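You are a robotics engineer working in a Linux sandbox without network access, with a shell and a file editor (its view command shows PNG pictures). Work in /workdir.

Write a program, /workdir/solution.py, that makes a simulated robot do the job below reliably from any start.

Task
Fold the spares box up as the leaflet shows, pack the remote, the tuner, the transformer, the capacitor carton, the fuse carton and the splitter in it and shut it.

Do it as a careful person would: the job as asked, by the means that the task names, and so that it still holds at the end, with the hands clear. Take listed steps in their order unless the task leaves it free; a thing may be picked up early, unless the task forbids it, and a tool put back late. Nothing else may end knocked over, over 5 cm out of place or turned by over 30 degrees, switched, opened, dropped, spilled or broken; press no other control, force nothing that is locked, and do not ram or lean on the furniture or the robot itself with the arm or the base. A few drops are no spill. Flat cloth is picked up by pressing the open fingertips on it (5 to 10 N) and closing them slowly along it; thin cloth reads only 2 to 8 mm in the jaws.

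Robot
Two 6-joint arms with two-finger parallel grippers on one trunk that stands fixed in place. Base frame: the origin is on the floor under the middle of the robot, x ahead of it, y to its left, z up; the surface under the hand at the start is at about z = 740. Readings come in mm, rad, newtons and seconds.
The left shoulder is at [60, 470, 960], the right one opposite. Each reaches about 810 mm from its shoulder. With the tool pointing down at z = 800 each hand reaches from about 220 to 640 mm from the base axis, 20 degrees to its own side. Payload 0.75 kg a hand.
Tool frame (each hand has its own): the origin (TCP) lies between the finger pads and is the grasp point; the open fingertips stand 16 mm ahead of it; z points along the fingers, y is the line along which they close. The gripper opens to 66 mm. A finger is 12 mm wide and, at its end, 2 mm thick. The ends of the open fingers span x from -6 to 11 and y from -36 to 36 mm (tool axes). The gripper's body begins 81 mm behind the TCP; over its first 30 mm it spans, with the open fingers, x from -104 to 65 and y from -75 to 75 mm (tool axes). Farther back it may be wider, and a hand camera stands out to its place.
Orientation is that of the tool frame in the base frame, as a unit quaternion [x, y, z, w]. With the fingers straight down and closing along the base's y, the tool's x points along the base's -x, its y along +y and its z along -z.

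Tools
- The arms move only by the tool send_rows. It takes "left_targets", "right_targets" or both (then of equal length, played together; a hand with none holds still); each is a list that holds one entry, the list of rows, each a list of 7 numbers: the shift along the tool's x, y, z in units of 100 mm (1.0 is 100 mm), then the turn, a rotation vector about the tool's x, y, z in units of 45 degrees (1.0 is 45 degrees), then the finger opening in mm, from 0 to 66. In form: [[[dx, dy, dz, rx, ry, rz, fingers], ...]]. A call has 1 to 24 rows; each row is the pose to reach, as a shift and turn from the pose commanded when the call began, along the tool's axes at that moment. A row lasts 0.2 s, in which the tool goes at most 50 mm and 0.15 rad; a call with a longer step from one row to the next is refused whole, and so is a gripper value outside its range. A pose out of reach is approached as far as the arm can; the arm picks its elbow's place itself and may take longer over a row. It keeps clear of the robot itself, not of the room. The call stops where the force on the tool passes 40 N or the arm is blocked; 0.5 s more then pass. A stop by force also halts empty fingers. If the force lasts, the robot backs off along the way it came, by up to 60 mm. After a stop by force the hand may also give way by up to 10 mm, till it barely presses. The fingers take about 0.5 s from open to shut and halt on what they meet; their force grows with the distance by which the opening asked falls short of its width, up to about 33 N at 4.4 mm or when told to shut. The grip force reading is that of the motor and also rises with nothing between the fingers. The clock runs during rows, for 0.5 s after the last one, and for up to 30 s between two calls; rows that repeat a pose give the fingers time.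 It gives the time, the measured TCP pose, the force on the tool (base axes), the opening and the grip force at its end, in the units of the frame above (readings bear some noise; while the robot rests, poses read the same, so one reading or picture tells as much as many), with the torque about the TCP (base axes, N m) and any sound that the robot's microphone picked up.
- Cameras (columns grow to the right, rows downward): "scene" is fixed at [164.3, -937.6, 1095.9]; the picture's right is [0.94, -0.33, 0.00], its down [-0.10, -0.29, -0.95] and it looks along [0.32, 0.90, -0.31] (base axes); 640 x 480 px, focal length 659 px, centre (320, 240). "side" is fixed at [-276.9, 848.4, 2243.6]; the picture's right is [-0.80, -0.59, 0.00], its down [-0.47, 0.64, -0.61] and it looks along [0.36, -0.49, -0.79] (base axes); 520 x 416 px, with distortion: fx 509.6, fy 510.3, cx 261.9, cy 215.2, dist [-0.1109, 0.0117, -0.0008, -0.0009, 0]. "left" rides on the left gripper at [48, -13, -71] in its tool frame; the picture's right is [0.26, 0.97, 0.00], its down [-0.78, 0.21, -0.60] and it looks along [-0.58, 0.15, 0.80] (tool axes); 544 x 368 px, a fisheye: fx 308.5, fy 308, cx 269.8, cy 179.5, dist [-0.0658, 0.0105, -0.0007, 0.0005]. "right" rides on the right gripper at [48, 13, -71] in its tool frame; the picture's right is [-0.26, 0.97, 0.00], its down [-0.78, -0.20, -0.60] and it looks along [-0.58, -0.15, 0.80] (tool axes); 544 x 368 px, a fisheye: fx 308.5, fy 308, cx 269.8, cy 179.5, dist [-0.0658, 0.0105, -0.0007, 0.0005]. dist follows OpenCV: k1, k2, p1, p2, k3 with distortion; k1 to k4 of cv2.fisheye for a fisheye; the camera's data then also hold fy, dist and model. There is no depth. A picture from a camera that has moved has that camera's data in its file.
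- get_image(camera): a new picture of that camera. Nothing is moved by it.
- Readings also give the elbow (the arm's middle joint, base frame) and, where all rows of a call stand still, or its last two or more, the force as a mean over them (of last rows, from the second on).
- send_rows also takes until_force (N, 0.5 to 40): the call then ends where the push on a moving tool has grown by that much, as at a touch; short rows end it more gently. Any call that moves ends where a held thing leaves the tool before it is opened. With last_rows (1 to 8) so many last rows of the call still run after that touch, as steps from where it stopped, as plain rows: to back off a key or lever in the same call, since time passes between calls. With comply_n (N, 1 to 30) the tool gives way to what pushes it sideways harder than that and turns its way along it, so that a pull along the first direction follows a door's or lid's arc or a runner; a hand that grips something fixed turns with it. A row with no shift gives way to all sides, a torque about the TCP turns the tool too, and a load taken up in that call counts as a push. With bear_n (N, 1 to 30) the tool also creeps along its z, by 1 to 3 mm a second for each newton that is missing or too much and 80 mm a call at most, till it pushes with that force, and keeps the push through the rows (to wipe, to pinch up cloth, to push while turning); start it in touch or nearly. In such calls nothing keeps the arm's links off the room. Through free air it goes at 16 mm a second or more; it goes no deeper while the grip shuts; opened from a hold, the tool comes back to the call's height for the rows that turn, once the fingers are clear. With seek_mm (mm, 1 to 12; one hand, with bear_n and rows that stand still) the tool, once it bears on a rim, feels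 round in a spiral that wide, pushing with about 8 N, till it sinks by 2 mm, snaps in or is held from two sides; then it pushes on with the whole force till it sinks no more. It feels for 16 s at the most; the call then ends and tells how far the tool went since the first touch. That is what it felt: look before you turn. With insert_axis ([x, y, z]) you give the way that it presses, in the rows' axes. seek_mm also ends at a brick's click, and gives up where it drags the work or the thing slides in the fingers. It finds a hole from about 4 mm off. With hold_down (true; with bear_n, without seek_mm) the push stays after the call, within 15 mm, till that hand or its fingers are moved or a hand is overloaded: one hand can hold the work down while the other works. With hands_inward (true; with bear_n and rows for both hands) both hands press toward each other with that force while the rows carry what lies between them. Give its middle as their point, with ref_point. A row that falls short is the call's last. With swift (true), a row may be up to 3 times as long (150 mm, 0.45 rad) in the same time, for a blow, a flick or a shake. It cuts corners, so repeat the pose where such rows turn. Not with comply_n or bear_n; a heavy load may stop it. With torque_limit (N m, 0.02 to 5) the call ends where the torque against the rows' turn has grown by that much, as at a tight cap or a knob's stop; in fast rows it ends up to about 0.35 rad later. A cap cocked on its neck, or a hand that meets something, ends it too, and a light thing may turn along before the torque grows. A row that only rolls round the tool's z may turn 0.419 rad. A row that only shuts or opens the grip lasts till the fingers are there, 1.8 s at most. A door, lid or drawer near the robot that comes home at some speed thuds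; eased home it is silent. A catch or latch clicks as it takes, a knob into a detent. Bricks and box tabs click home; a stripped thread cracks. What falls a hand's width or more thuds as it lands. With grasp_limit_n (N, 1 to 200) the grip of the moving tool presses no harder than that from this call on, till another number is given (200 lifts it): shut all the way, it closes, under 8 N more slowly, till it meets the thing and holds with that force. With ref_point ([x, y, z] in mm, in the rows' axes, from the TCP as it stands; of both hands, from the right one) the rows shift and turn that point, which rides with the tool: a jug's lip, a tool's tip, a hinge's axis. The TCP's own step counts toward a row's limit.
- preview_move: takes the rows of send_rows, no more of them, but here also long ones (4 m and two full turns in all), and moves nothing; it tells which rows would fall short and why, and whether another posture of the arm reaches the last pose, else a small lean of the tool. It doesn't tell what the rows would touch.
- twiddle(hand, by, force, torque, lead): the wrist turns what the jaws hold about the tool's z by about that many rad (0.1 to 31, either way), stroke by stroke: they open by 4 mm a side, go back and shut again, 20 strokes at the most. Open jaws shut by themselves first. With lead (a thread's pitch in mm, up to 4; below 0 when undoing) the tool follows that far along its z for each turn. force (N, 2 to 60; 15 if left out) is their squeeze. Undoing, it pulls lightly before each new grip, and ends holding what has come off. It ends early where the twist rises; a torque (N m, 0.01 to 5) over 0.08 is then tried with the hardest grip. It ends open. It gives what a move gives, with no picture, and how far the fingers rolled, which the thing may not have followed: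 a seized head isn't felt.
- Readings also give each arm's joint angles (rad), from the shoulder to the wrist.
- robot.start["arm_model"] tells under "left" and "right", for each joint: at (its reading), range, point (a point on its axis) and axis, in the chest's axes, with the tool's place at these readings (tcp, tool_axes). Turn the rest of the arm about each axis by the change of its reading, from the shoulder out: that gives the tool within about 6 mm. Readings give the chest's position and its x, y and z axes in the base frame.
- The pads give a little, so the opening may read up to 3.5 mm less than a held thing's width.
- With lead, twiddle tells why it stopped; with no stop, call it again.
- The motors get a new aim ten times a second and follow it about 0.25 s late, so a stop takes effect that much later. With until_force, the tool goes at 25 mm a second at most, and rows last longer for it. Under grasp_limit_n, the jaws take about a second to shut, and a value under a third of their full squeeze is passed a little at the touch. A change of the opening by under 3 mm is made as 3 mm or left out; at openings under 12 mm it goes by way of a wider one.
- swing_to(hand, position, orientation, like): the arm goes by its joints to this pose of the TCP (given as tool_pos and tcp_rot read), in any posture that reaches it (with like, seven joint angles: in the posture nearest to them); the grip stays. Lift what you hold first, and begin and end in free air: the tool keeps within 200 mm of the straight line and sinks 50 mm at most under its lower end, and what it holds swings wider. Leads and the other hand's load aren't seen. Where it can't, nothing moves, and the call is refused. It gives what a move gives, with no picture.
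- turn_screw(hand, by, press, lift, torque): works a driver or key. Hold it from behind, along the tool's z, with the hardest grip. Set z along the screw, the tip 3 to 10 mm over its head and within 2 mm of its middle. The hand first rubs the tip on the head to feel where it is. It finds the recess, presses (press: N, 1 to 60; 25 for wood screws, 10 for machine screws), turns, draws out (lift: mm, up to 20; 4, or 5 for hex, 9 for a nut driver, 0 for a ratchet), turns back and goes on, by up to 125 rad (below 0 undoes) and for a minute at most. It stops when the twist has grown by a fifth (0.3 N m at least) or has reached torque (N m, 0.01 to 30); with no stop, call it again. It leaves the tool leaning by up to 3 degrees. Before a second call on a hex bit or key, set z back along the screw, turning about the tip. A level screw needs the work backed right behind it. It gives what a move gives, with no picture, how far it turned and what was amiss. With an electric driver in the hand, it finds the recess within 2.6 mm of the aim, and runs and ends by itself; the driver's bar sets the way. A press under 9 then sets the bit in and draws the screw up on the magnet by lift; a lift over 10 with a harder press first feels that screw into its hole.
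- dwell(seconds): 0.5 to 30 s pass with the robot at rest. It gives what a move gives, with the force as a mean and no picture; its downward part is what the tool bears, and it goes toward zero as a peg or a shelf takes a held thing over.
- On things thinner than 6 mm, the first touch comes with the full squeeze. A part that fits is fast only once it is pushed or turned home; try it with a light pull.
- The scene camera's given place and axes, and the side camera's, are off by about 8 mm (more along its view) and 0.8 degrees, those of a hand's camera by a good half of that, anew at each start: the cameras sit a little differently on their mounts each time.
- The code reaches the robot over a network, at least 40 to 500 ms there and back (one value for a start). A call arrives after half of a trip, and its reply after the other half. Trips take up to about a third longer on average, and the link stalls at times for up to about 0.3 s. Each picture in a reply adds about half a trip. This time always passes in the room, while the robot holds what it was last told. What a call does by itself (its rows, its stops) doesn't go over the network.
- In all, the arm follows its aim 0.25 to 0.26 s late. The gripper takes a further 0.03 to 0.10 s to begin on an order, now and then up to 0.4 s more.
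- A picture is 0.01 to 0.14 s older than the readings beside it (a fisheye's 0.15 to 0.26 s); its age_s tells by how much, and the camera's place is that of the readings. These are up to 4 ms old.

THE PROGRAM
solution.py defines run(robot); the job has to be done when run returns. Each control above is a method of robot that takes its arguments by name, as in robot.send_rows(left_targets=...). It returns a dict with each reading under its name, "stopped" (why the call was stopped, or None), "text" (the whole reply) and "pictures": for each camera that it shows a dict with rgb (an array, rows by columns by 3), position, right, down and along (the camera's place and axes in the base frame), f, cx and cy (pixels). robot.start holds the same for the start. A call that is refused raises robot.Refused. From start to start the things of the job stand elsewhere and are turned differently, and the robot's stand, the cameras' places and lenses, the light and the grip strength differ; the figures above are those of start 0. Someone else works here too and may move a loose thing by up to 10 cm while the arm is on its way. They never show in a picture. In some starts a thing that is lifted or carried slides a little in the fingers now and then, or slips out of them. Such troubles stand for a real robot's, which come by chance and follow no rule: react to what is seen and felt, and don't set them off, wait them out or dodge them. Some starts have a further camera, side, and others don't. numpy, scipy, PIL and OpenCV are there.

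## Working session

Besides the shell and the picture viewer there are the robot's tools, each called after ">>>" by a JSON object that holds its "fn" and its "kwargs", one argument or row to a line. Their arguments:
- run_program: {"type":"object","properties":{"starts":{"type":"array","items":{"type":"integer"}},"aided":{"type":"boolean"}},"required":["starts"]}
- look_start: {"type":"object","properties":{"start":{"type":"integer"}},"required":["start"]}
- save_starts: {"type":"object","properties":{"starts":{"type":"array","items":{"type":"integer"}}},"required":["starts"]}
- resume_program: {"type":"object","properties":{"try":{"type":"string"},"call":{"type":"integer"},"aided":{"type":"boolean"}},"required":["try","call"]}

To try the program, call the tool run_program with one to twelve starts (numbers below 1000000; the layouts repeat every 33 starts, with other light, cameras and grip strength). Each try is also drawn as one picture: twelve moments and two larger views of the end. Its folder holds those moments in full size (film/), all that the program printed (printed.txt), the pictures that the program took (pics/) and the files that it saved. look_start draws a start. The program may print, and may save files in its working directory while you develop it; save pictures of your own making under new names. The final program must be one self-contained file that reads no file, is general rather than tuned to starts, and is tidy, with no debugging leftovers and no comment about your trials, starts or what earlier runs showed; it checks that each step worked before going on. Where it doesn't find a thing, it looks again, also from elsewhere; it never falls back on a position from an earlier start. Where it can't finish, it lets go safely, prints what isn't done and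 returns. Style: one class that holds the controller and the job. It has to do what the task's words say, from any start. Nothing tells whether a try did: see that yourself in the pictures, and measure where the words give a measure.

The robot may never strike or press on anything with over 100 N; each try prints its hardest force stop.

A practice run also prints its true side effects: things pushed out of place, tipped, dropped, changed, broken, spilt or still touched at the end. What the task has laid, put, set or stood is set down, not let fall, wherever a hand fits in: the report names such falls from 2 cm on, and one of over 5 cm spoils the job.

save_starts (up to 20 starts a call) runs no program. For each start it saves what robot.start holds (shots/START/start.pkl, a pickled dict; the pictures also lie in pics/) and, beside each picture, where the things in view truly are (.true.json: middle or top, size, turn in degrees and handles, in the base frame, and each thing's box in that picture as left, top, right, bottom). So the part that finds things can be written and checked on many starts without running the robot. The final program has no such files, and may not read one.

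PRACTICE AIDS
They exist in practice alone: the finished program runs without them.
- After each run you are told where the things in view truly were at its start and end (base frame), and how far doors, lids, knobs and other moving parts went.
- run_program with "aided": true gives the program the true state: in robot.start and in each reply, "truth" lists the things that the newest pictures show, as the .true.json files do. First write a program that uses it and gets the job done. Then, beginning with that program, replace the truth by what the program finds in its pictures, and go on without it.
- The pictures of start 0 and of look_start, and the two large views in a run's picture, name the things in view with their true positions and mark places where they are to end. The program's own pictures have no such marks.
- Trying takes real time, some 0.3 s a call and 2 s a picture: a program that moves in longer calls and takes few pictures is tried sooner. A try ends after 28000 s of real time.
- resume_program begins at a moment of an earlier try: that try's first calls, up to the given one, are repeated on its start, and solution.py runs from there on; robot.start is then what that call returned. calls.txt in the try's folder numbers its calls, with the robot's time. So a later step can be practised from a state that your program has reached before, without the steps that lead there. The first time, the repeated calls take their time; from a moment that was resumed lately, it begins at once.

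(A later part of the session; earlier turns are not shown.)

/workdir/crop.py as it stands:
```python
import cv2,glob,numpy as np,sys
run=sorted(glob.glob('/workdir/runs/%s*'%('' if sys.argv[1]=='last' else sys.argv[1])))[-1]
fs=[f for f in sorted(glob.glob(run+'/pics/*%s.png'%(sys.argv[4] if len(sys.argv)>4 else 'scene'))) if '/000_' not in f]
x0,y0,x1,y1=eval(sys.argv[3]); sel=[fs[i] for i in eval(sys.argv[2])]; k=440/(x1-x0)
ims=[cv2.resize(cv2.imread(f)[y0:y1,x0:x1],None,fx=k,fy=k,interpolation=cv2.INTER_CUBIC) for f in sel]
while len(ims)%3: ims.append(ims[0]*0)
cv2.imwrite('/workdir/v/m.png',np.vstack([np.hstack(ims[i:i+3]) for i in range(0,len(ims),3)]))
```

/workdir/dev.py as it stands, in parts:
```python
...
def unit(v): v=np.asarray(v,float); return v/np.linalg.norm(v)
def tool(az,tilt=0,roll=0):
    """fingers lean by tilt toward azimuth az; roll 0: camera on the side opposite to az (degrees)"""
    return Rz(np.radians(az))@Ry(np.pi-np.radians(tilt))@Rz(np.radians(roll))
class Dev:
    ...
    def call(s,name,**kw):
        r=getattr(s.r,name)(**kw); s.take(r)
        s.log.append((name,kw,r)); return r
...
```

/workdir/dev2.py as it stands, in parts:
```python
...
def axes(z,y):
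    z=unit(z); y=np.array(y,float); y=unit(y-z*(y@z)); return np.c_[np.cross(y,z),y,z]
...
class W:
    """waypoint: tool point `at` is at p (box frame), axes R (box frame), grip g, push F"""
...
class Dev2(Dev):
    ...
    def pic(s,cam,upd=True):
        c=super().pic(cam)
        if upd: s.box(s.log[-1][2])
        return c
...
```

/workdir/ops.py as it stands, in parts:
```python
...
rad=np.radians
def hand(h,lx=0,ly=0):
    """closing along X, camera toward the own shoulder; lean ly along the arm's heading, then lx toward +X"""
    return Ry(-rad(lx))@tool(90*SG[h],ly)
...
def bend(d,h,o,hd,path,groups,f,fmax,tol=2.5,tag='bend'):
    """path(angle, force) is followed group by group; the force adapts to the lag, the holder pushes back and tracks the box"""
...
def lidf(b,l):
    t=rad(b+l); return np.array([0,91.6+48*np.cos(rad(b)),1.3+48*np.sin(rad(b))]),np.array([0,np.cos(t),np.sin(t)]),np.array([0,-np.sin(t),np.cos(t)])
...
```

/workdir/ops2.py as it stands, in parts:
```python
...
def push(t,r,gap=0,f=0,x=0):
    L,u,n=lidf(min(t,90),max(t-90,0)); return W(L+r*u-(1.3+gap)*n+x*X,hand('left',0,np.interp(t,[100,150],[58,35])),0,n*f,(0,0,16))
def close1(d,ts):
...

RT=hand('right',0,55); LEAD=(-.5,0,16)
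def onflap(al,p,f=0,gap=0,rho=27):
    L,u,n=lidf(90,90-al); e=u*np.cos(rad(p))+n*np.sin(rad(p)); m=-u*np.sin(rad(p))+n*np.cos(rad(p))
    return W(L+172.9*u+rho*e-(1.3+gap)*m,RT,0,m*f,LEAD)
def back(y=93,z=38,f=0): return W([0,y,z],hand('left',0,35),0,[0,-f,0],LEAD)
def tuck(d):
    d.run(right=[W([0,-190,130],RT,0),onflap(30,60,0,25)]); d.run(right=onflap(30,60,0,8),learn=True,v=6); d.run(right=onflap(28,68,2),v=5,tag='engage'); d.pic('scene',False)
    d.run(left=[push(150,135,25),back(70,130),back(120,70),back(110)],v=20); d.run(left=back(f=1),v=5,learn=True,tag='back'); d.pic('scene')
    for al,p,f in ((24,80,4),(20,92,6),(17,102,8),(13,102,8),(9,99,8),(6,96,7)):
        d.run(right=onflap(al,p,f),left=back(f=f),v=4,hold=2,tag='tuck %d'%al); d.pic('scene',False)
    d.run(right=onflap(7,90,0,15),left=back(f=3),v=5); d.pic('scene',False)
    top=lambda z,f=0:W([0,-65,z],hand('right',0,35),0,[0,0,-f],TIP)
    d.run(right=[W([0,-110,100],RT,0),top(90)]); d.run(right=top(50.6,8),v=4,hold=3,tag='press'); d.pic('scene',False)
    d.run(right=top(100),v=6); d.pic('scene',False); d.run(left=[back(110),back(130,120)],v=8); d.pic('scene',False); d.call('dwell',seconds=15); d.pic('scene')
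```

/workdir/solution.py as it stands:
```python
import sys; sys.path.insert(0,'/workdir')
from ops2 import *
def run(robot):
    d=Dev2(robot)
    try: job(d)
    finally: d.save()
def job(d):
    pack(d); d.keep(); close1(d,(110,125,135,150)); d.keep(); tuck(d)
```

View /workdir/v/m.png

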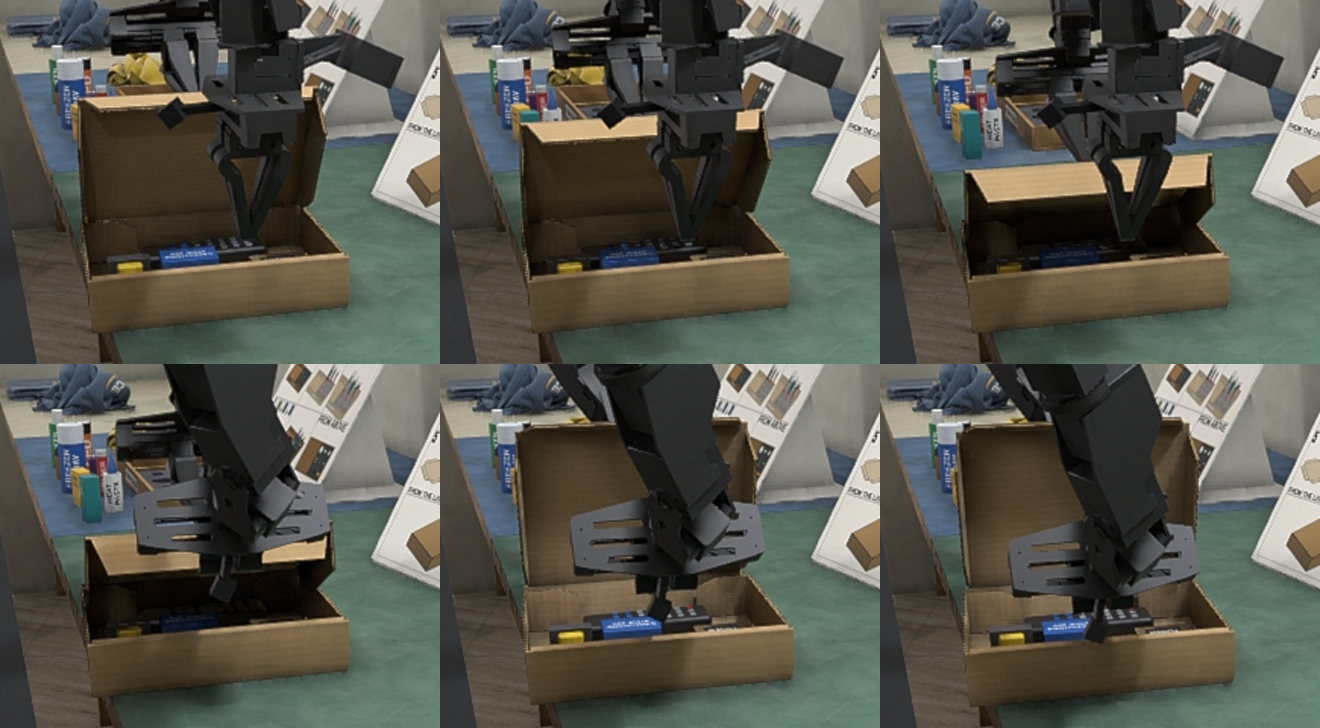

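```bash
cd /workdir
python3 - <<'E'
s=open('/workdir/ops2.py').read()
s=s[:s.index("RT=hand('right'")]+'''
LEAD=(-.5,0,16)
def vee(al,p,f=0,gap=0,rho=24,a=24):
    L,u,n=lidf(90,90-al); e=u*np.cos(rad(p))+n*np.sin(rad(p)); m=-u*np.sin(rad(p))+n*np.cos(rad(p)); F=L+172.9*u
    A,B=F-a*u-1.3*n,F+rho*e-1.3*m; y=unit(A-B); z=np.cross(X,y)*-1
    if z[2]>0: z=-z
    return W((A+B)/2-gap*z,axes(z,y),np.linalg.norm(A-B),-u*f+n*1.4*(f>0))
def back(y=93,z=38,f=0): return W([0,y,z],hand('left',0,35),0,[0,-f,0],LEAD)
def tuck(d):
    w=vee(30,60,0,40)
    d.run(right=[W([0,-190,150],w.R,w.g),w]); d.run(right=vee(30,60,0,12),learn=True,v=6); d.run(right=vee(29,66,1),v=5,tag='engage'); d.pic('scene',False)
    d.run(left=[push(150,135,25),back(70,130),back(120,70),back(110)],v=20); d.run(left=back(f=1),v=5,learn=True,tag='back'); d.pic('scene')
    f=2
    for G in ((27,75),(24,90),(19,104),(13,104),(9.5,100)):
        f=bend(d,'right','left',back(f=.5),lambda t,f:vee(*t,max(f,.1)),[(G,)],f+1.5,12,1.5,tag='tuck'); d.pic('scene',False)
    L,u,n=lidf(90,80.5); A=L+149*u-1.3*n; g=d.g['right']; R=tool(0)
    d.run(right=W(A,R,g,[0,0,-2],(4.4,g/2,16)),left=back(f=3),v=4,w=.06); d.pic('scene',False)
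    top=lambda z,f=0:W([0,-57,z],R,66,[0,0,-f],(4.4,33,16))
    d.run(right=[W(A,R,g+(66-g)*k/4,[0,0,-2],(4.4,(g+(66-g)*k/4)/2,16)) for k in (1,2,3,4)],v=3)
    d.run(right=top(50.6,8),v=4,hold=3,tag='press'); d.pic('scene',False)
    d.run(right=top(100),v=6); d.pic('scene',False); d.run(left=[back(110),back(130,120)],v=8); d.pic('scene',False); d.call('dwell',seconds=15); d.pic('scene')
'''
open('/workdir/ops2.py','w').write(s)
s=open('/workdir/solution.py').read()
s=s[:s.index('def job')]+"def job(d):\n    tuck(d)\n"
open('/workdir/solution.py','w').write(s)
E
ls st | tr '\n' ' '; grep "^277 " runs/040_start0/calls.txt
```

```text
10.6.pkl 129.7.pkl 230.9.pkl 263.7.pkl 287.3.pkl 292.5.pkl 30.6.pkl 303.9.pkl 328.8.pkl 357.8.pkl 423.8.pkl 451.4.pkl 49.4.pkl 575.0.pkl 596.9.pkl 277 597.3 s get_image
```

```bash
cd /workdir && python3 dry.py 0 596.9 2>&1 | tail -3; grep -c SING /tmp/log.txt; grep -A1 SING /tmp/log.txt | cut -c1-100 | head -5
```

```text
dry ok, s: 78.0
0
```

>>> {"fn": "resume_program", "kwargs": {
  "try": "runs/040_start0",
  "call": 277,
  "aided": true
}}

```text
start 0: the program ran to its end; ended at 656 s after 29 calls; force stops 0; side effects: spares box lid is still touched; picture: runs/041_start0/film.png
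truly, at the start (base frame, mm): spares box middle [394.0, -49.0, 741.0], turned -6.0 degrees; remote middle [394.0, 402.0, 749.0], turned -175.0 degrees; spares box inside top [394.0, -47.0, 743.0], turned -6.0 degrees; tuner middle [415.0, -426.0, 748.0], turned -163.0 degrees; transformer middle [597.0, 379.0, 756.0], turned -124.0 degrees; capacitor carton middle [445.0, -330.0, 755.0], turned 98.0 degrees; fuse carton middle [555.0, -458.0, 751.0], turned -68.0 degrees; splitter middle [327.0, -318.0, 750.0], turned 14.0 degrees; spares box inner wall middle [376.0, -218.0, 741.0], turned to 0.0 degrees (shut 90.0, open 0.0); spares box wall top middle [379.0, -191.0, 741.0], turned to -0.0 degrees (shut 90.0, open 0.0); spares box back wall middle [406.0, 66.0, 741.0], turned to -0.0 degrees (shut 90.0, open 0.0); spares box left back ear middle [266.0, 80.0, 741.0], turned to 0.0 degrees (shut 90.0, open 0.0); spares box front wall middle [382.0, -164.0, 741.0], turned to -0.0 degrees (shut 90.0, open 0.0); reflector screen middle [470.0, -563.0, 785.0], turned -90.0 degrees; spares box left side middle [254.0, -34.0, 741.0], turned to 0.0 degrees (shut 90.0, open 0.0); spares box right front ear middle [522.0, -180.0, 741.0], turned to -0.0 degrees (shut 90.0, open 0.0)
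truly, at the end (base frame, mm): spares box middle [335.0, -56.0, 741.0], turned -9.0 degrees; remote middle [351.0, 5.0, 752.0], turned -98.0 degrees; spares box inside top [335.0, -55.0, 743.0], turned -9.0 degrees; tuner middle [402.0, -66.0, 751.0], turned 171.0 degrees; transformer middle [262.0, -36.0, 759.0], turned 170.0 degrees; capacitor carton middle [319.0, -49.0, 758.0], turned 170.0 degrees; fuse carton middle [285.0, -98.0, 754.0], turned -7.0 degrees; splitter middle [365.0, -112.0, 753.0], turned -9.0 degrees; spares box lid flap middle [322.0, -137.0, 849.0], turned to 56.7 degrees (shut 90.0, open 0.0); spares box wall top middle [321.0, -144.0, 790.0], turned to 80.8 degrees (shut 90.0, open 0.0); spares box inner wall middle [321.0, -140.0, 767.0], turned to 98.2 degrees (shut 90.0, open 0.0); spares box front wall middle [320.0, -147.0, 766.0], turned to 89.5 degrees (shut 90.0, open 0.0); spares box lid middle [337.0, -43.0, 825.0], turned to 67.6 degrees (shut 90.0, open 0.0); spares box back wall middle [349.0, 35.0, 766.0], turned to 88.4 degrees (shut 90.0, open 0.0); spares box right front ear middle [407.0, -157.0, 766.0], turned to 89.6 degrees (shut 90.0, open 0.0); spares box left back ear middle [260.0, 45.0, 766.0], turned to 89.9 degrees (shut 90.0, open 0.0)
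truly, parts that move: spares box inner wall turns from 90 (shut) to 0 (open) degrees: 0 at the start, 0 to 98.2 on the way, 98.2 at the end; spares box wall top turns from 90 (shut) to 0 (open) degrees: -0 at the start, -0 to 80.8 on the way, 80.8 at the end; spares box back wall turns from 90 (shut) to 0 (open) degrees: -0 at the start, -0 to 90.5 on the way, 88.4 at the end; spares box left back ear turns from 90 (shut) to 0 (open) degrees: 0 at the start, 0 to 90 on the way, 89.9 at the end; spares box front wall turns from 90 (shut) to 0 (open) degrees: -0 at the start, -0 to 89.5 on the way, 89.5 at the end; spares box left side turns from 90 (shut) to 0 (open) degrees: 0 at the start, 0 to 88.7 on the way, 88.7 at the end; spares box right front ear turns from 90 (shut) to 0 (open) degrees: -0 at the start, -0 to 89.6 on the way, 89.6 at the end; spares box lid flap turns from 90 (shut) to 0 (open) degrees: 60.2 at the start, 36.5 to 124.7 on the way, 56.7 at the end
```

```bash
cd /workdir && ./lf 'lid |engage|back|tuck|press' | cut -c1-150; python3 crop.py last '0,2,3,4,5,6,7,8,9' '110,110,400,330'
```

```text
279 r at [8.8 -70.6 153.9] err [8.8 -12.4 17. ] F [0.6 -5.8 -4.2] g 43.5 right hand out of reach, approached as far as the arm can: row 1 (row 1: the 
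280 engage r at [6.4 -69. 146.1] err [6.4 -10.3 24.9] F [-1. -1.5 -2.6] g 43.5 stopped in row 5 (right hand): the arm was blocked (hand on the other t
4  box=[359, -24, 741.0],-4,0 lf=59.9 l=58.8 rlw=87.5 llw=86.6 bW=90.5
282 l at [5.6 112.6 46.9] err [5.6 2.6 8.9] F [-2.8 1.8 1.7] g 0.0 hardest press of base, trunk or arm so far: 42 N
283 back l at [5.1 94.2 45.6] err [5.1 1.2 7.6] F [-2.1 3.1 0.8] g 0.0 hardest press of base, trunk or arm so far: 42 N
7  box=[359, -24, 741.0],-4,0 lf=59.9 bW=90.4 l=55.0
285 l at [0.2 91.5 40.8] err [0.2 -1.5 2.8] F [1.2 0.9 -1. ] g 0.0 hardest press of base, trunk or arm so far: 42 N
285 tuck (27, 75) f 3.5 lag 11.2 tip [8.7 -53.5 126.7] shift [-5. -1.7 -0. ] 
286 l at [0.5 88.6 40.7] err [-4.5 -6.1 2.7] F [0.7 4. -0.9] g 0.0 hardest press of base, trunk or arm so far: 42 N
286 tuck (27, 75) f 12.0 lag 10.2 tip [4.9 -45. 127. ] shift [-9.7 -6.3 -0. ] 
10  box=[354, -28, 741.0],-7,0 lf=88.7 bW=90.1 l=57.1
288 l at [0.3 88.3 42.3] err [0.3 -4.7 4.3] F [3.6 4.7 -1.7] g 0.0 hardest press of base, trunk or arm so far: 42 N
288 tuck (24, 90) f 13.5 lag 9.2 tip [2.8 -42.9 117.6] shift [-4.9 -4.9 0. ] 
12  box=[351, -32, 741.0],-8,0 lf=105.3 bW=90.5 l=60.6
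290 l at [1.1 88. 41.9] err [1.1 -5. 3.9] F [3.9 5.4 -2.1] g 0.0 hardest press of base, trunk or arm so far: 42 N
290 tuck (19, 104) f 13.5 lag 7.4 tip [3.2 -45.6 103. ] shift [-4.1 -5.2 -0. ] 
14  box=[347, -38, 741.0],-9,0 lf=118.5 bW=90.5 l=66.4
292 l at [-1.9 86.5 42.1] err [-1.9 -6.5 4.1] F [1.4 7.2 -2. ] g 0.0 hardest press of base, trunk or arm so far: 42 N
292 tuck (13, 104) f 13.5 lag 4.3 tip [5.2 -46.1 86.8] shift [-7.1 -6.7 0. ] 
16  box=[343, -44, 741.0],-9,0 lf=122.1 bW=90.5 l=71.8
294 l at [-1. 86. 42.2] err [-1. -7. 4.2] F [3.8 5.1 -2.2] g 0.0 hardest press of base, trunk or arm so far: 42 N
294 tuck (9.5, 100) f 13.5 lag 3.8 tip [6.2 -45. 79.8] shift [-6.2 -7.2 0. ] 
18  box=[337, -51, 741.0],-9,0 lf=124.7 bW=90.5 l=74.7
296 l at [1.9 88.9 42.3] err [1.9 -4.1 4.3] F [1.8 -0.3 -0.5] g 0.0 hardest press of base, trunk or arm so far: 42 N
20  box=[335, -56, 741.0],-9,0 lf=73.7 bW=90.5 l=76.1
298 r at [2.5 -49.2 84.4] err [2.5 6. 9.2] F [0.6 3. -0.3] g 65.9 hardest press of base, trunk or arm so far: 42 N
299 press r at [2.8 -52.6 58.9] err [2.8 4.4 8.3] F [-0.9 0.1 9.2] g 65.6 hardest press of base, trunk or arm so far: 42 N
23  box=[335, -56, 741.0],-9,0 lf=36.5 bW=90.5 l=86.3
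301 r at [5.6 -51.6 112.3] err [5.6 5.4 12.3] F [-0.3 1.1 -1.6] g 65.9 hardest press of base, trunk or arm so far: 42 N
25  box=[335, -56, 741.0],-9,0 lf=56.6 bW=90.4 l=66.9
303 l at [-1.6 132.2 118. ] err [-1.6 2.2 -2. ] F [0.5 -1.6 -2.5] g 0.0 hardest press of base, trunk or arm so far: 42 N
27  box=[335, -56, 741.0],-9,0 lf=56.6 l=67.2 bW=89.7
29  box=[335, -56, 741.0],-9,0 lf=56.7 l=67.6 bW=88.4
```

View /workdir/v/m.png

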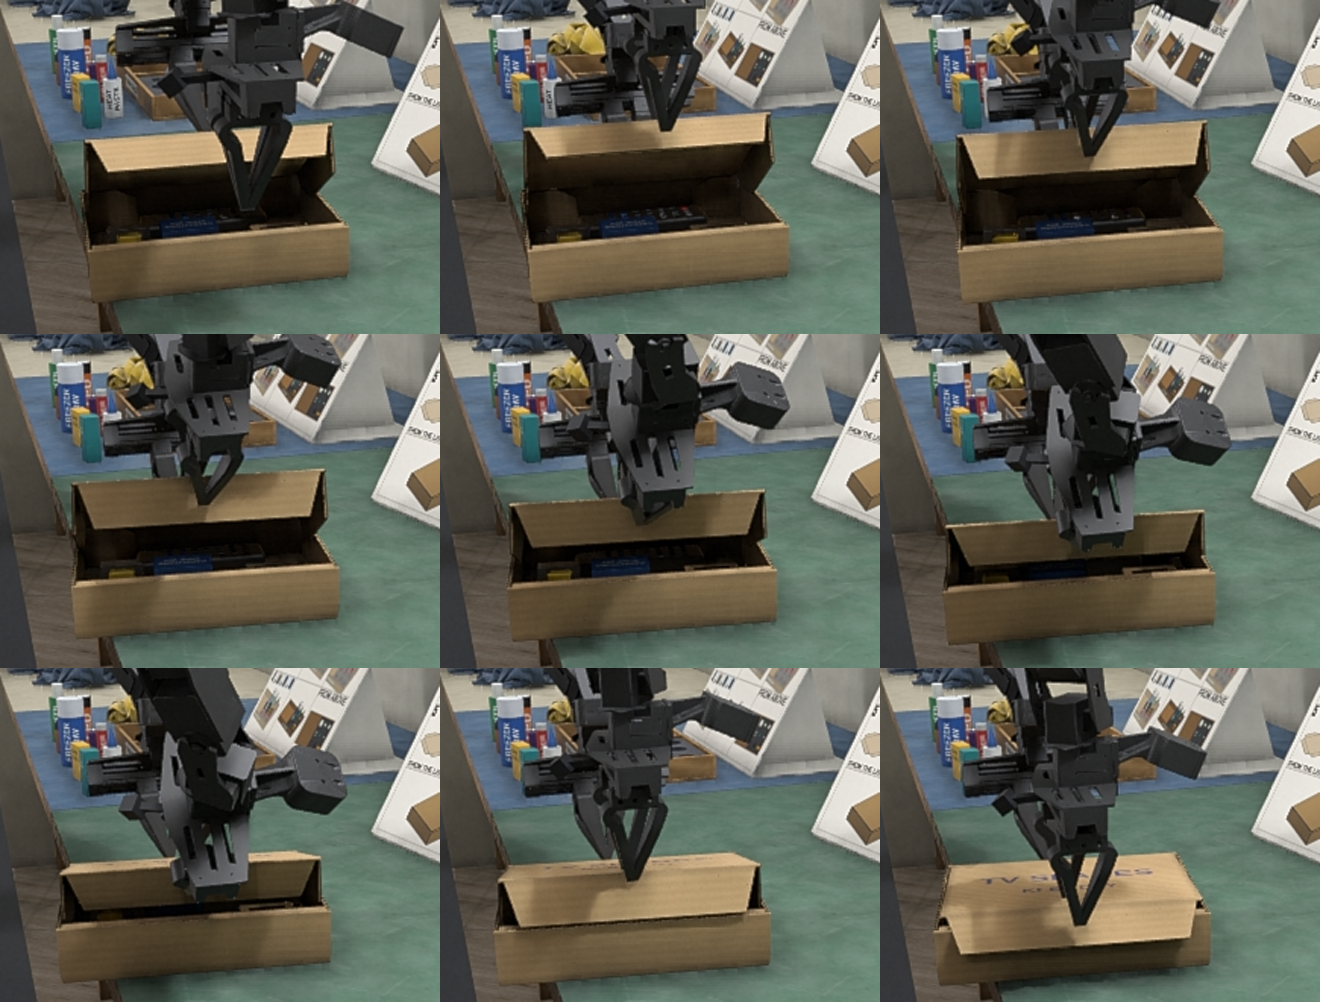

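```bash
cd /workdir && python3 - <<'E'
s=open('/workdir/ops2.py').read()
s=s.replace("def vee(al,p,f=0,gap=0,rho=24,a=24):","def vee(al,p,f=0,gap=0,rho=24):\n    a=np.interp(p,[60,100],[14,24])")
s=s.replace("np.interp(t,[100,150],[58,35])","np.interp(t,[100,150],[58,52])")
a=s.index("    w=vee(30,60,0,40)"); b=s.index("    L,u,n=lidf(90,80.5)")
s=s[:a]+'''    d.run(left=[push(150,135,f=1.5),push(162,90,f=3)],v=5,tag='lid '); d.pic('scene')
    w=vee(19,60,0,40)
    d.run(right=[W([0,-190,150],w.R,w.g),w]); d.run(right=vee(19,60,0,12),learn=True,v=6); d.run(right=vee(19,64,1),v=5,tag='engage'); d.pic('scene',False)
    d.run(left=[push(162,90,25),back(70,110),back(120,70),back(110)],v=20); d.run(left=back(f=1),v=5,learn=True,tag='back'); d.pic('scene')
    bend(d,'right','left',back(f=.5),lambda t,f:vee(*t,max(f,.1)),[((18.5,78),),((18,92),),((17,104),),((13,104),(9.5,100))],4,12,1.5,tag='tuck'); d.pic('scene',False)
'''+s[b:]
open('/workdir/ops2.py','w').write(s)
E
python3 dry.py 0 596.9 2>&1 | tail -3; grep -c SING /tmp/log.txt; grep -A1 SING /tmp/log.txt | cut -c1-100 | head -5
```

```text
dry ok, s: 72.8
0
```

>>> {"fn": "resume_program", "kwargs": {
  "try": "runs/040_start0",
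  "call": 277,
  "aided": true
}}

```text
start 0: the program ran to its end; ended at 658 s after 27 calls; force stops 0; side effects: spares box lid is still touched; picture: runs/042_start0/film.png
truly, at the start (base frame, mm): spares box middle [394.0, -49.0, 741.0], turned -6.0 degrees; remote middle [394.0, 402.0, 749.0], turned -175.0 degrees; spares box inside top [394.0, -47.0, 743.0], turned -6.0 degrees; tuner middle [415.0, -426.0, 748.0], turned -163.0 degrees; transformer middle [597.0, 379.0, 756.0], turned -124.0 degrees; capacitor carton middle [445.0, -330.0, 755.0], turned 98.0 degrees; fuse carton middle [555.0, -458.0, 751.0], turned -68.0 degrees; splitter middle [327.0, -318.0, 750.0], turned 14.0 degrees; spares box inner wall middle [376.0, -218.0, 741.0], turned to 0.0 degrees (shut 90.0, open 0.0); spares box wall top middle [379.0, -191.0, 741.0], turned to -0.0 degrees (shut 90.0, open 0.0); spares box back wall middle [406.0, 66.0, 741.0], turned to -0.0 degrees (shut 90.0, open 0.0); spares box left back ear middle [266.0, 80.0, 741.0], turned to 0.0 degrees (shut 90.0, open 0.0); spares box front wall middle [382.0, -164.0, 741.0], turned to -0.0 degrees (shut 90.0, open 0.0); reflector screen middle [470.0, -563.0, 785.0], turned -90.0 degrees; spares box left side middle [254.0, -34.0, 741.0], turned to 0.0 degrees (shut 90.0, open 0.0); spares box right front ear middle [522.0, -180.0, 741.0], turned to -0.0 degrees (shut 90.0, open 0.0)
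truly, at the end (base frame, mm): spares box middle [364.0, -23.0, 741.0], turned -5.0 degrees; remote middle [373.0, 39.0, 752.0], turned -93.0 degrees; tuner middle [430.0, -27.0, 751.0], turned 176.0 degrees; transformer middle [288.0, -10.0, 759.0], turned 175.0 degrees; capacitor carton middle [346.0, -17.0, 758.0], turned 175.0 degrees; spares box lid flap middle [357.0, -112.0, 845.0], turned to 29.1 degrees (shut 90.0, open 0.0); spares box wall top middle [357.0, -111.0, 790.0], turned to 81.1 degrees (shut 90.0, open 0.0); spares box inner wall middle [357.0, -107.0, 767.0], turned to 97.9 degrees (shut 90.0, open 0.0); spares box front wall middle [356.0, -114.0, 766.0], turned to 89.5 degrees (shut 90.0, open 0.0); spares box lid middle [365.0, -12.0, 819.0], turned to 71.8 degrees (shut 90.0, open 0.0); spares box back wall middle [372.0, 69.0, 766.0], turned to 88.5 degrees (shut 90.0, open 0.0); spares box right back ear middle [461.0, 58.0, 766.0], turned to 89.5 degrees (shut 90.0, open 0.0); spares box right lid wing middle [477.0, -30.0, 802.0], turned to 87.6 degrees (shut 90.0, open 0.0); spares box left back ear middle [282.0, 73.0, 766.0], turned to 89.9 degrees (shut 90.0, open 0.0); spares box left lid wing middle [252.0, -12.0, 802.0], turned to 87.2 degrees (shut 90.0, open 0.0); spares box right side middle [480.0, -32.0, 766.0], turned to 89.6 degrees (shut 90.0, open 0.0)
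truly, parts that move: spares box inner wall turns from 90 (shut) to 0 (open) degrees: 0 at the start, 0 to 98.2 on the way, 97.9 at the end; spares box wall top turns from 90 (shut) to 0 (open) degrees: -0 at the start, -0 to 81.1 on the way, 81.1 at the end; spares box back wall turns from 90 (shut) to 0 (open) degrees: -0 at the start, -0 to 90.5 on the way, 88.5 at the end; spares box left back ear turns from 90 (shut) to 0 (open) degrees: 0 at the start, 0 to 90 on the way, 89.9 at the end; spares box front wall turns from 90 (shut) to 0 (open) degrees: -0 at the start, -0 to 90.6 on the way, 89.5 at the end; spares box left side turns from 90 (shut) to 0 (open) degrees: 0 at the start, 0 to 0 on the way, 0 at the end; spares box right front ear turns from 90 (shut) to 0 (open) degrees: -0 at the start, -0 to -0 on the way, -0 at the end; spares box lid turns from 90 (shut) to 0 (open) degrees: 58.5 at the start, 58.5 to 88.2 on the way, 71.8 at the end
```

```bash
cd /workdir && ./lf 'lid |engage|back|tuck|press| r at' | cut -c1-150; python3 crop.py last '0,1,2,3,4,5' '110,110,400,330'
```

```text
278 lid l at [-3.6 1.2 80. ] err [-3.6 -5.2 1.7] F [-0.8 -1.6 2.7] g 0.0 
2  box=[359, -24, 741.0],-5,0 l=74.6 bW=90.4 lf=59.8 llw=87.1 rlw=87.7
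280 r at [-1.4 -87.8 134.4] err [-1.4 -0.1 0.1] F [-1.4 -2.1 0.2] g 35.1 
281 r at [0.8 -78. 109.5] err [0.8 0.5 1.7] F [-1. -2.1 1.5] g 35.1 
282 engage r at [-1.5 -75.8 92. ] err [-1.5 -2.3 -3.8] F [0.3 -0.4 1.7] g 35.1 
6  box=[359, -24, 741.0],-5,0 l=75.4 lf=59.8 bW=90.4 llw=87.1 rlw=87.7
285 back l at [1. 91.8 40.4] err [1. -1.2 2.4] F [-3.1 3.9 0.5] g 0.0 
9  box=[359, -24, 741.0],-5,0 lf=59.8 bW=89.9 l=73.7 rlw=87.6
287 tuck (18.5, 78) f 4.0 lag -3.2 tip [-1.1 -68.6 88.9] shift [-2.5 -1.2 -0. ] 
288 tuck (18, 92) f 0.8 lag -1.4 tip [-1.7 -68.5 86.4] shift [-2.2 -1.4 -0. ] 
289 tuck (17, 104) f 0.0 lag -1.5 tip [-2.1 -67.7 82. ] shift [-1.8 -0.1 -0. ] 
290 tuck (9.5, 100) f 0.0 lag 11.4 tip [-1.9 -68.5 76.7] shift [1.4 2.7 -0. ] 
291 tuck (9.5, 100) f 9.4 lag 10.9 tip [0.5 -67. 76.9] shift [3.6 4.2 -0. ] 
292 tuck (9.5, 100) f 12.0 lag 11.0 tip [0.2 -66.9 77. ] shift [4. 4.5 -0. ] 
16  box=[364, -20, 741.0],-4,0 lf=78.6 bW=89.1 l=78.6 llw=87.2
294 r at [-0.9 -55.2 74.1] err [-0.9 -0.1 -1.1] F [-2. -3. 2.4] g 32.1 
18  box=[364, -23, 741.0],-5,0 bW=90.5 lf=60.3 l=80.8 llw=87.3
296 r at [-1.2 -55.4 73.2] err [-1.2 -0.3 -1.9] F [2.1 3.8 -1.2] g 65.9 
297 press r at [-1. -57.2 54.5] err [-1. -0.2 3.9] F [-2.3 -2.3 18.4] g 65.6 
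21  box=[364, -23, 741.0],-5,0 lf=9.9 bW=90.2 l=88.2 llw=87.6 rlw=87.8
299 r at [1. -57.6 99.8] err [1. -0.6 -0.2] F [0. 0.8 -1.6] g 65.9 
23  box=[364, -23, 741.0],-5,0 lf=29.1 bW=90.4 l=71.7
25  box=[364, -23, 741.0],-5,0 lf=29.1 l=71.7 bW=89.8
27  box=[364, -23, 741.0],-5,0 lf=29.1 l=71.8 bW=88.5 rlw=87.6
```

View /workdir/v/m.png

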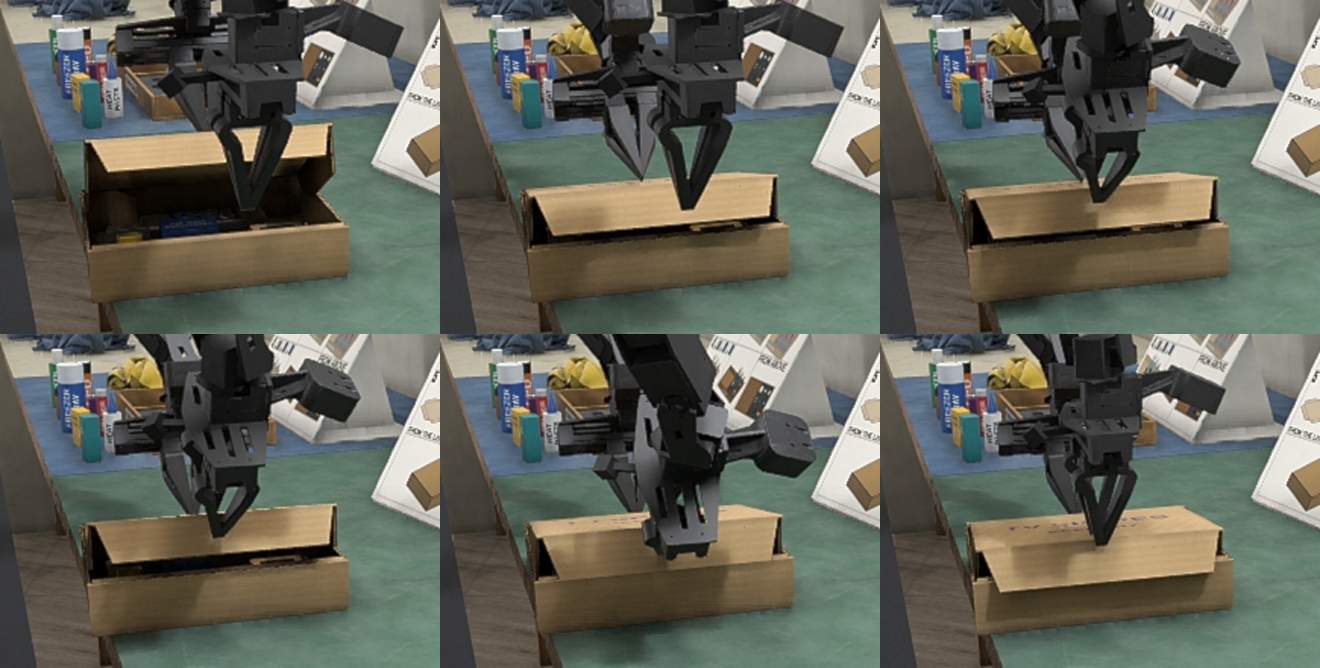

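```bash
cd /workdir && python3 - <<'E'
s=open('/workdir/ops2.py').read()
a=s.index("    bend(d,'right','left',back(f=.5)"); b=s.index("    L,u,n=lidf(90,80.5)")
s=s[:a]+'''    for al,p,f in ((19,80,4),(18.5,95,6),(18,110,8),(14,110,8),(10,105,7)):
        w=vee(al,p,f); w.p=w.p+[0,2,1]
        d.run(right=w,left=back(f=f),v=4,hold=2,tag='tuck %d'%al); d.pic('scene',False)
'''+s[b:]
s=s.replace("push(162,90,f=3)","push(157,90,f=3)").replace("push(162,90,25)","push(157,90,25)").replace("d.run(right=top(100),v=6)","d.run(right=top(62),v=3); d.pic('scene',False); d.run(right=top(110),v=6)")
open('/workdir/ops2.py','w').write(s)
E
python3 dry.py 0 596.9 2>&1 | tail -3
```

```text
dry ok, s: 84.80000000000001
```

>>> {"fn": "resume_program", "kwargs": {
  "try": "runs/040_start0",
  "call": 277,
  "aided": true
}}

```text
start 0: the program ran to its end; ended at 663 s after 32 calls; force stops 0; side effects: none; picture: runs/043_start0/film.png
truly, at the start (base frame, mm): spares box middle [394.0, -49.0, 741.0], turned -6.0 degrees; remote middle [394.0, 402.0, 749.0], turned -175.0 degrees; spares box inside top [394.0, -47.0, 743.0], turned -6.0 degrees; tuner middle [415.0, -426.0, 748.0], turned -163.0 degrees; transformer middle [597.0, 379.0, 756.0], turned -124.0 degrees; capacitor carton middle [445.0, -330.0, 755.0], turned 98.0 degrees; fuse carton middle [555.0, -458.0, 751.0], turned -68.0 degrees; splitter middle [327.0, -318.0, 750.0], turned 14.0 degrees; spares box inner wall middle [376.0, -218.0, 741.0], turned to 0.0 degrees (shut 90.0, open 0.0); spares box wall top middle [379.0, -191.0, 741.0], turned to -0.0 degrees (shut 90.0, open 0.0); spares box back wall middle [406.0, 66.0, 741.0], turned to -0.0 degrees (shut 90.0, open 0.0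); spares box left back ear middle [266.0, 80.0, 741.0], turned to 0.0 degrees (shut 90.0, open 0.0); spares box front wall middle [382.0, -164.0, 741.0], turned to -0.0 degrees (shut 90.0, open 0.0); reflector screen middle [470.0, -563.0, 785.0], turned -90.0 degrees; spares box left side middle [254.0, -34.0, 741.0], turned to 0.0 degrees (shut 90.0, open 0.0); spares box right front ear middle [522.0, -180.0, 741.0], turned to -0.0 degrees (shut 90.0, open 0.0)
truly, at the end (base frame, mm): spares box middle [359.0, -29.0, 741.0], turned -5.0 degrees; spares box inside top [359.0, -27.0, 743.0], turned -5.0 degrees; spares box wall top middle [351.0, -117.0, 790.0], turned to 80.9 degrees (shut 90.0, open 0.0); spares box inner wall middle [351.0, -113.0, 767.0], turned to 98.1 degrees (shut 90.0, open 0.0); spares box front wall middle [350.0, -120.0, 766.0], turned to 89.5 degrees (shut 90.0, open 0.0); spares box lid flap middle [351.0, -109.0, 763.0], turned to 85.9 degrees (shut 90.0, open 0.0); spares box back wall middle [367.0, 63.0, 766.0], turned to 88.2 degrees (shut 90.0, open 0.0); spares box lid middle [359.0, -22.0, 786.0], turned to 94.0 degrees (shut 90.0, open 0.0); spares box right lid wing middle [471.0, -35.0, 767.0], turned to 87.8 degrees (shut 90.0, open 0.0); spares box right side middle [475.0, -39.0, 766.0], turned to 89.6 degrees (shut 90.0, open 0.0); spares box left lid wing middle [247.0, -15.0, 767.0], turned to 87.8 degrees (shut 90.0, open 0.0); spares box left side middle [242.0, -19.0, 766.0], turned to 89.5 degrees (shut 90.0, open 0.0); box leaflet middle [762.0, 21.0, 873.0], turned -79.0 degrees; reflector screen middle [470.0, -563.0, 785.0], turned -90.0 degrees
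truly, parts that move: spares box inner wall turns from 90 (shut) to 0 (open) degrees: 0 at the start, 0 to 98.2 on the way, 98.1 at the end; spares box wall top turns from 90 (shut) to 0 (open) degrees: -0 at the start, -0 to 81 on the way, 80.9 at the end; spares box back wall turns from 90 (shut) to 0 (open) degrees: -0 at the start, -0 to 90.5 on the way, 88.2 at the end; spares box left back ear turns from 90 (shut) to 0 (open) degrees: 0 at the start, 0 to 90 on the way, 89.5 at the end; spares box front wall turns from 90 (shut) to 0 (open) degrees: -0 at the start, -0 to 89.5 on the way, 89.5 at the end; spares box left side turns from 90 (shut) to 0 (open) degrees: 0 at the start, 0 to 89.5 on the way, 89.5 at the end; spares box right front ear turns from 90 (shut) to 0 (open) degrees: -0 at the start, -0 to -0 on the way, -0 at the end; spares box lid turns from 90 (shut) to 0 (open) degrees: 58.5 at the start, 58.5 to 94 on the way, 94 at the end
```

```bash
cd /workdir && ./lf 'lid |engage|back|tuck|press' | cut -c1-150; python3 crop.py last '5,7,8,10,11,14' '110,110,400,330'
```

```text
278 lid l at [-3.6 4.6 87.4] err [-3.6 -4.6 1.8] F [-0.5 -1.5 2.7] g 0.0 
2  box=[359, -24, 741.0],-5,0 l=68.9 bW=90.5 lf=59.8 llw=86.9 rlw=87.6
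282 engage r at [-1.9 -74.2 93.3] err [-1.9 -0.7 -2.5] F [0.7 -0.2 1.7] g 35.1 
6  box=[359, -24, 741.0],-5,0 lf=59.8 l=72.4 bW=90.5 llw=87.0 rlw=87.6
285 back l at [-0.2 90. 41.2] err [-0.2 -3. 3.2] F [-1.7 3. 1.1] g 0.0 
9  box=[359, -24, 741.0],-5,0 lf=59.8 bW=90.5 l=72.7 rlw=87.6
287 tuck 19 l at [-1.2 90.5 37.9] err [-1.2 -2.5 -0.1] F [-2.5 5.3 1.9] g 0.0 
287 tuck 19 r at [-2.4 -68.6 90.6] err [-2.4 -1.5 -3.3] F [0.5 0.3 0. ] g 35.1 
11  box=[359, -25, 741.0],-5,0 lf=70.8 bW=90.5 l=72.2 llw=87.0
289 tuck 18 l at [-0.7 90.8 36.8] err [-0.7 -2.2 -1.2] F [-1.7 6.6 1.5] g 0.0 
289 tuck 18 r at [-2.7 -63.7 87.3] err [-2.7 -0.8 -3.4] F [-0.2 -1.8 1.9] g 35.4 
13  box=[359, -25, 741.0],-5,0 lf=85.0 bW=90.5 l=72.6 llw=87.1
291 tuck 18 l at [0.2 89.5 38. ] err [0.2 -3.5 -0. ] F [-1.8 7.8 0.5] g 0.0 
291 tuck 18 r at [-2.7 -60.7 84.8] err [-2.7 -1.2 -3.8] F [-0.3 -4.8 3. ] g 29.7 
15  box=[359, -25, 741.0],-5,0 lf=100.8 bW=90.5 l=74.3 rlw=87.7
293 tuck 14 l at [0.2 89.3 38.1] err [0.2 -3.7 0.1] F [-1.3 6.8 1.7] g 0.0 
293 tuck 14 r at [-2.5 -61.9 75.1] err [-2.5 -0.2 -2.8] F [0.2 -3.7 2.3] g 29.7 
17  box=[359, -26, 741.0],-5,0 lf=100.9 bW=90.5 l=78.0 rlw=87.7
295 tuck 10 l at [0.4 88.6 38.9] err [0.4 -4.4 0.9] F [-0.1 6.2 0.8] g 0.0 
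295 tuck 10 r at [-2.4 -63.8 64.2] err [-2.4 0.5 -2.7] F [0. -2.6 3.9] g 29.7 
19  box=[359, -26, 741.0],-5,0 lf=97.3 bW=90.5 l=81.8 rlw=87.7
21  box=[359, -28, 741.0],-5,0 bW=88.5 lf=93.2 l=82.5 rlw=87.7
300 press r at [-2.6 -60.7 44.8] err [-2.6 -3.7 -5.8] F [-0.9 0.7 12.1] g 65.9 
24  box=[359, -29, 741.0],-5,0 bW=88.3 lf=85.9 l=94.0 rlw=87.8
26  box=[359, -29, 741.0],-5,0 bW=88.2 lf=85.9 l=94.0 rlw=87.8
28  box=[359, -29, 741.0],-5,0 bW=88.2 l=94.0 lf=85.9 llw=87.8 rlw=87.8
30  box=[359, -29, 741.0],-5,0 lf=85.9 bW=88.2 l=94.0 rlw=87.8
32  box=[359, -29, 741.0],-5,0 lf=85.9 bW=88.2 l=94.0 rlw=87.8
```

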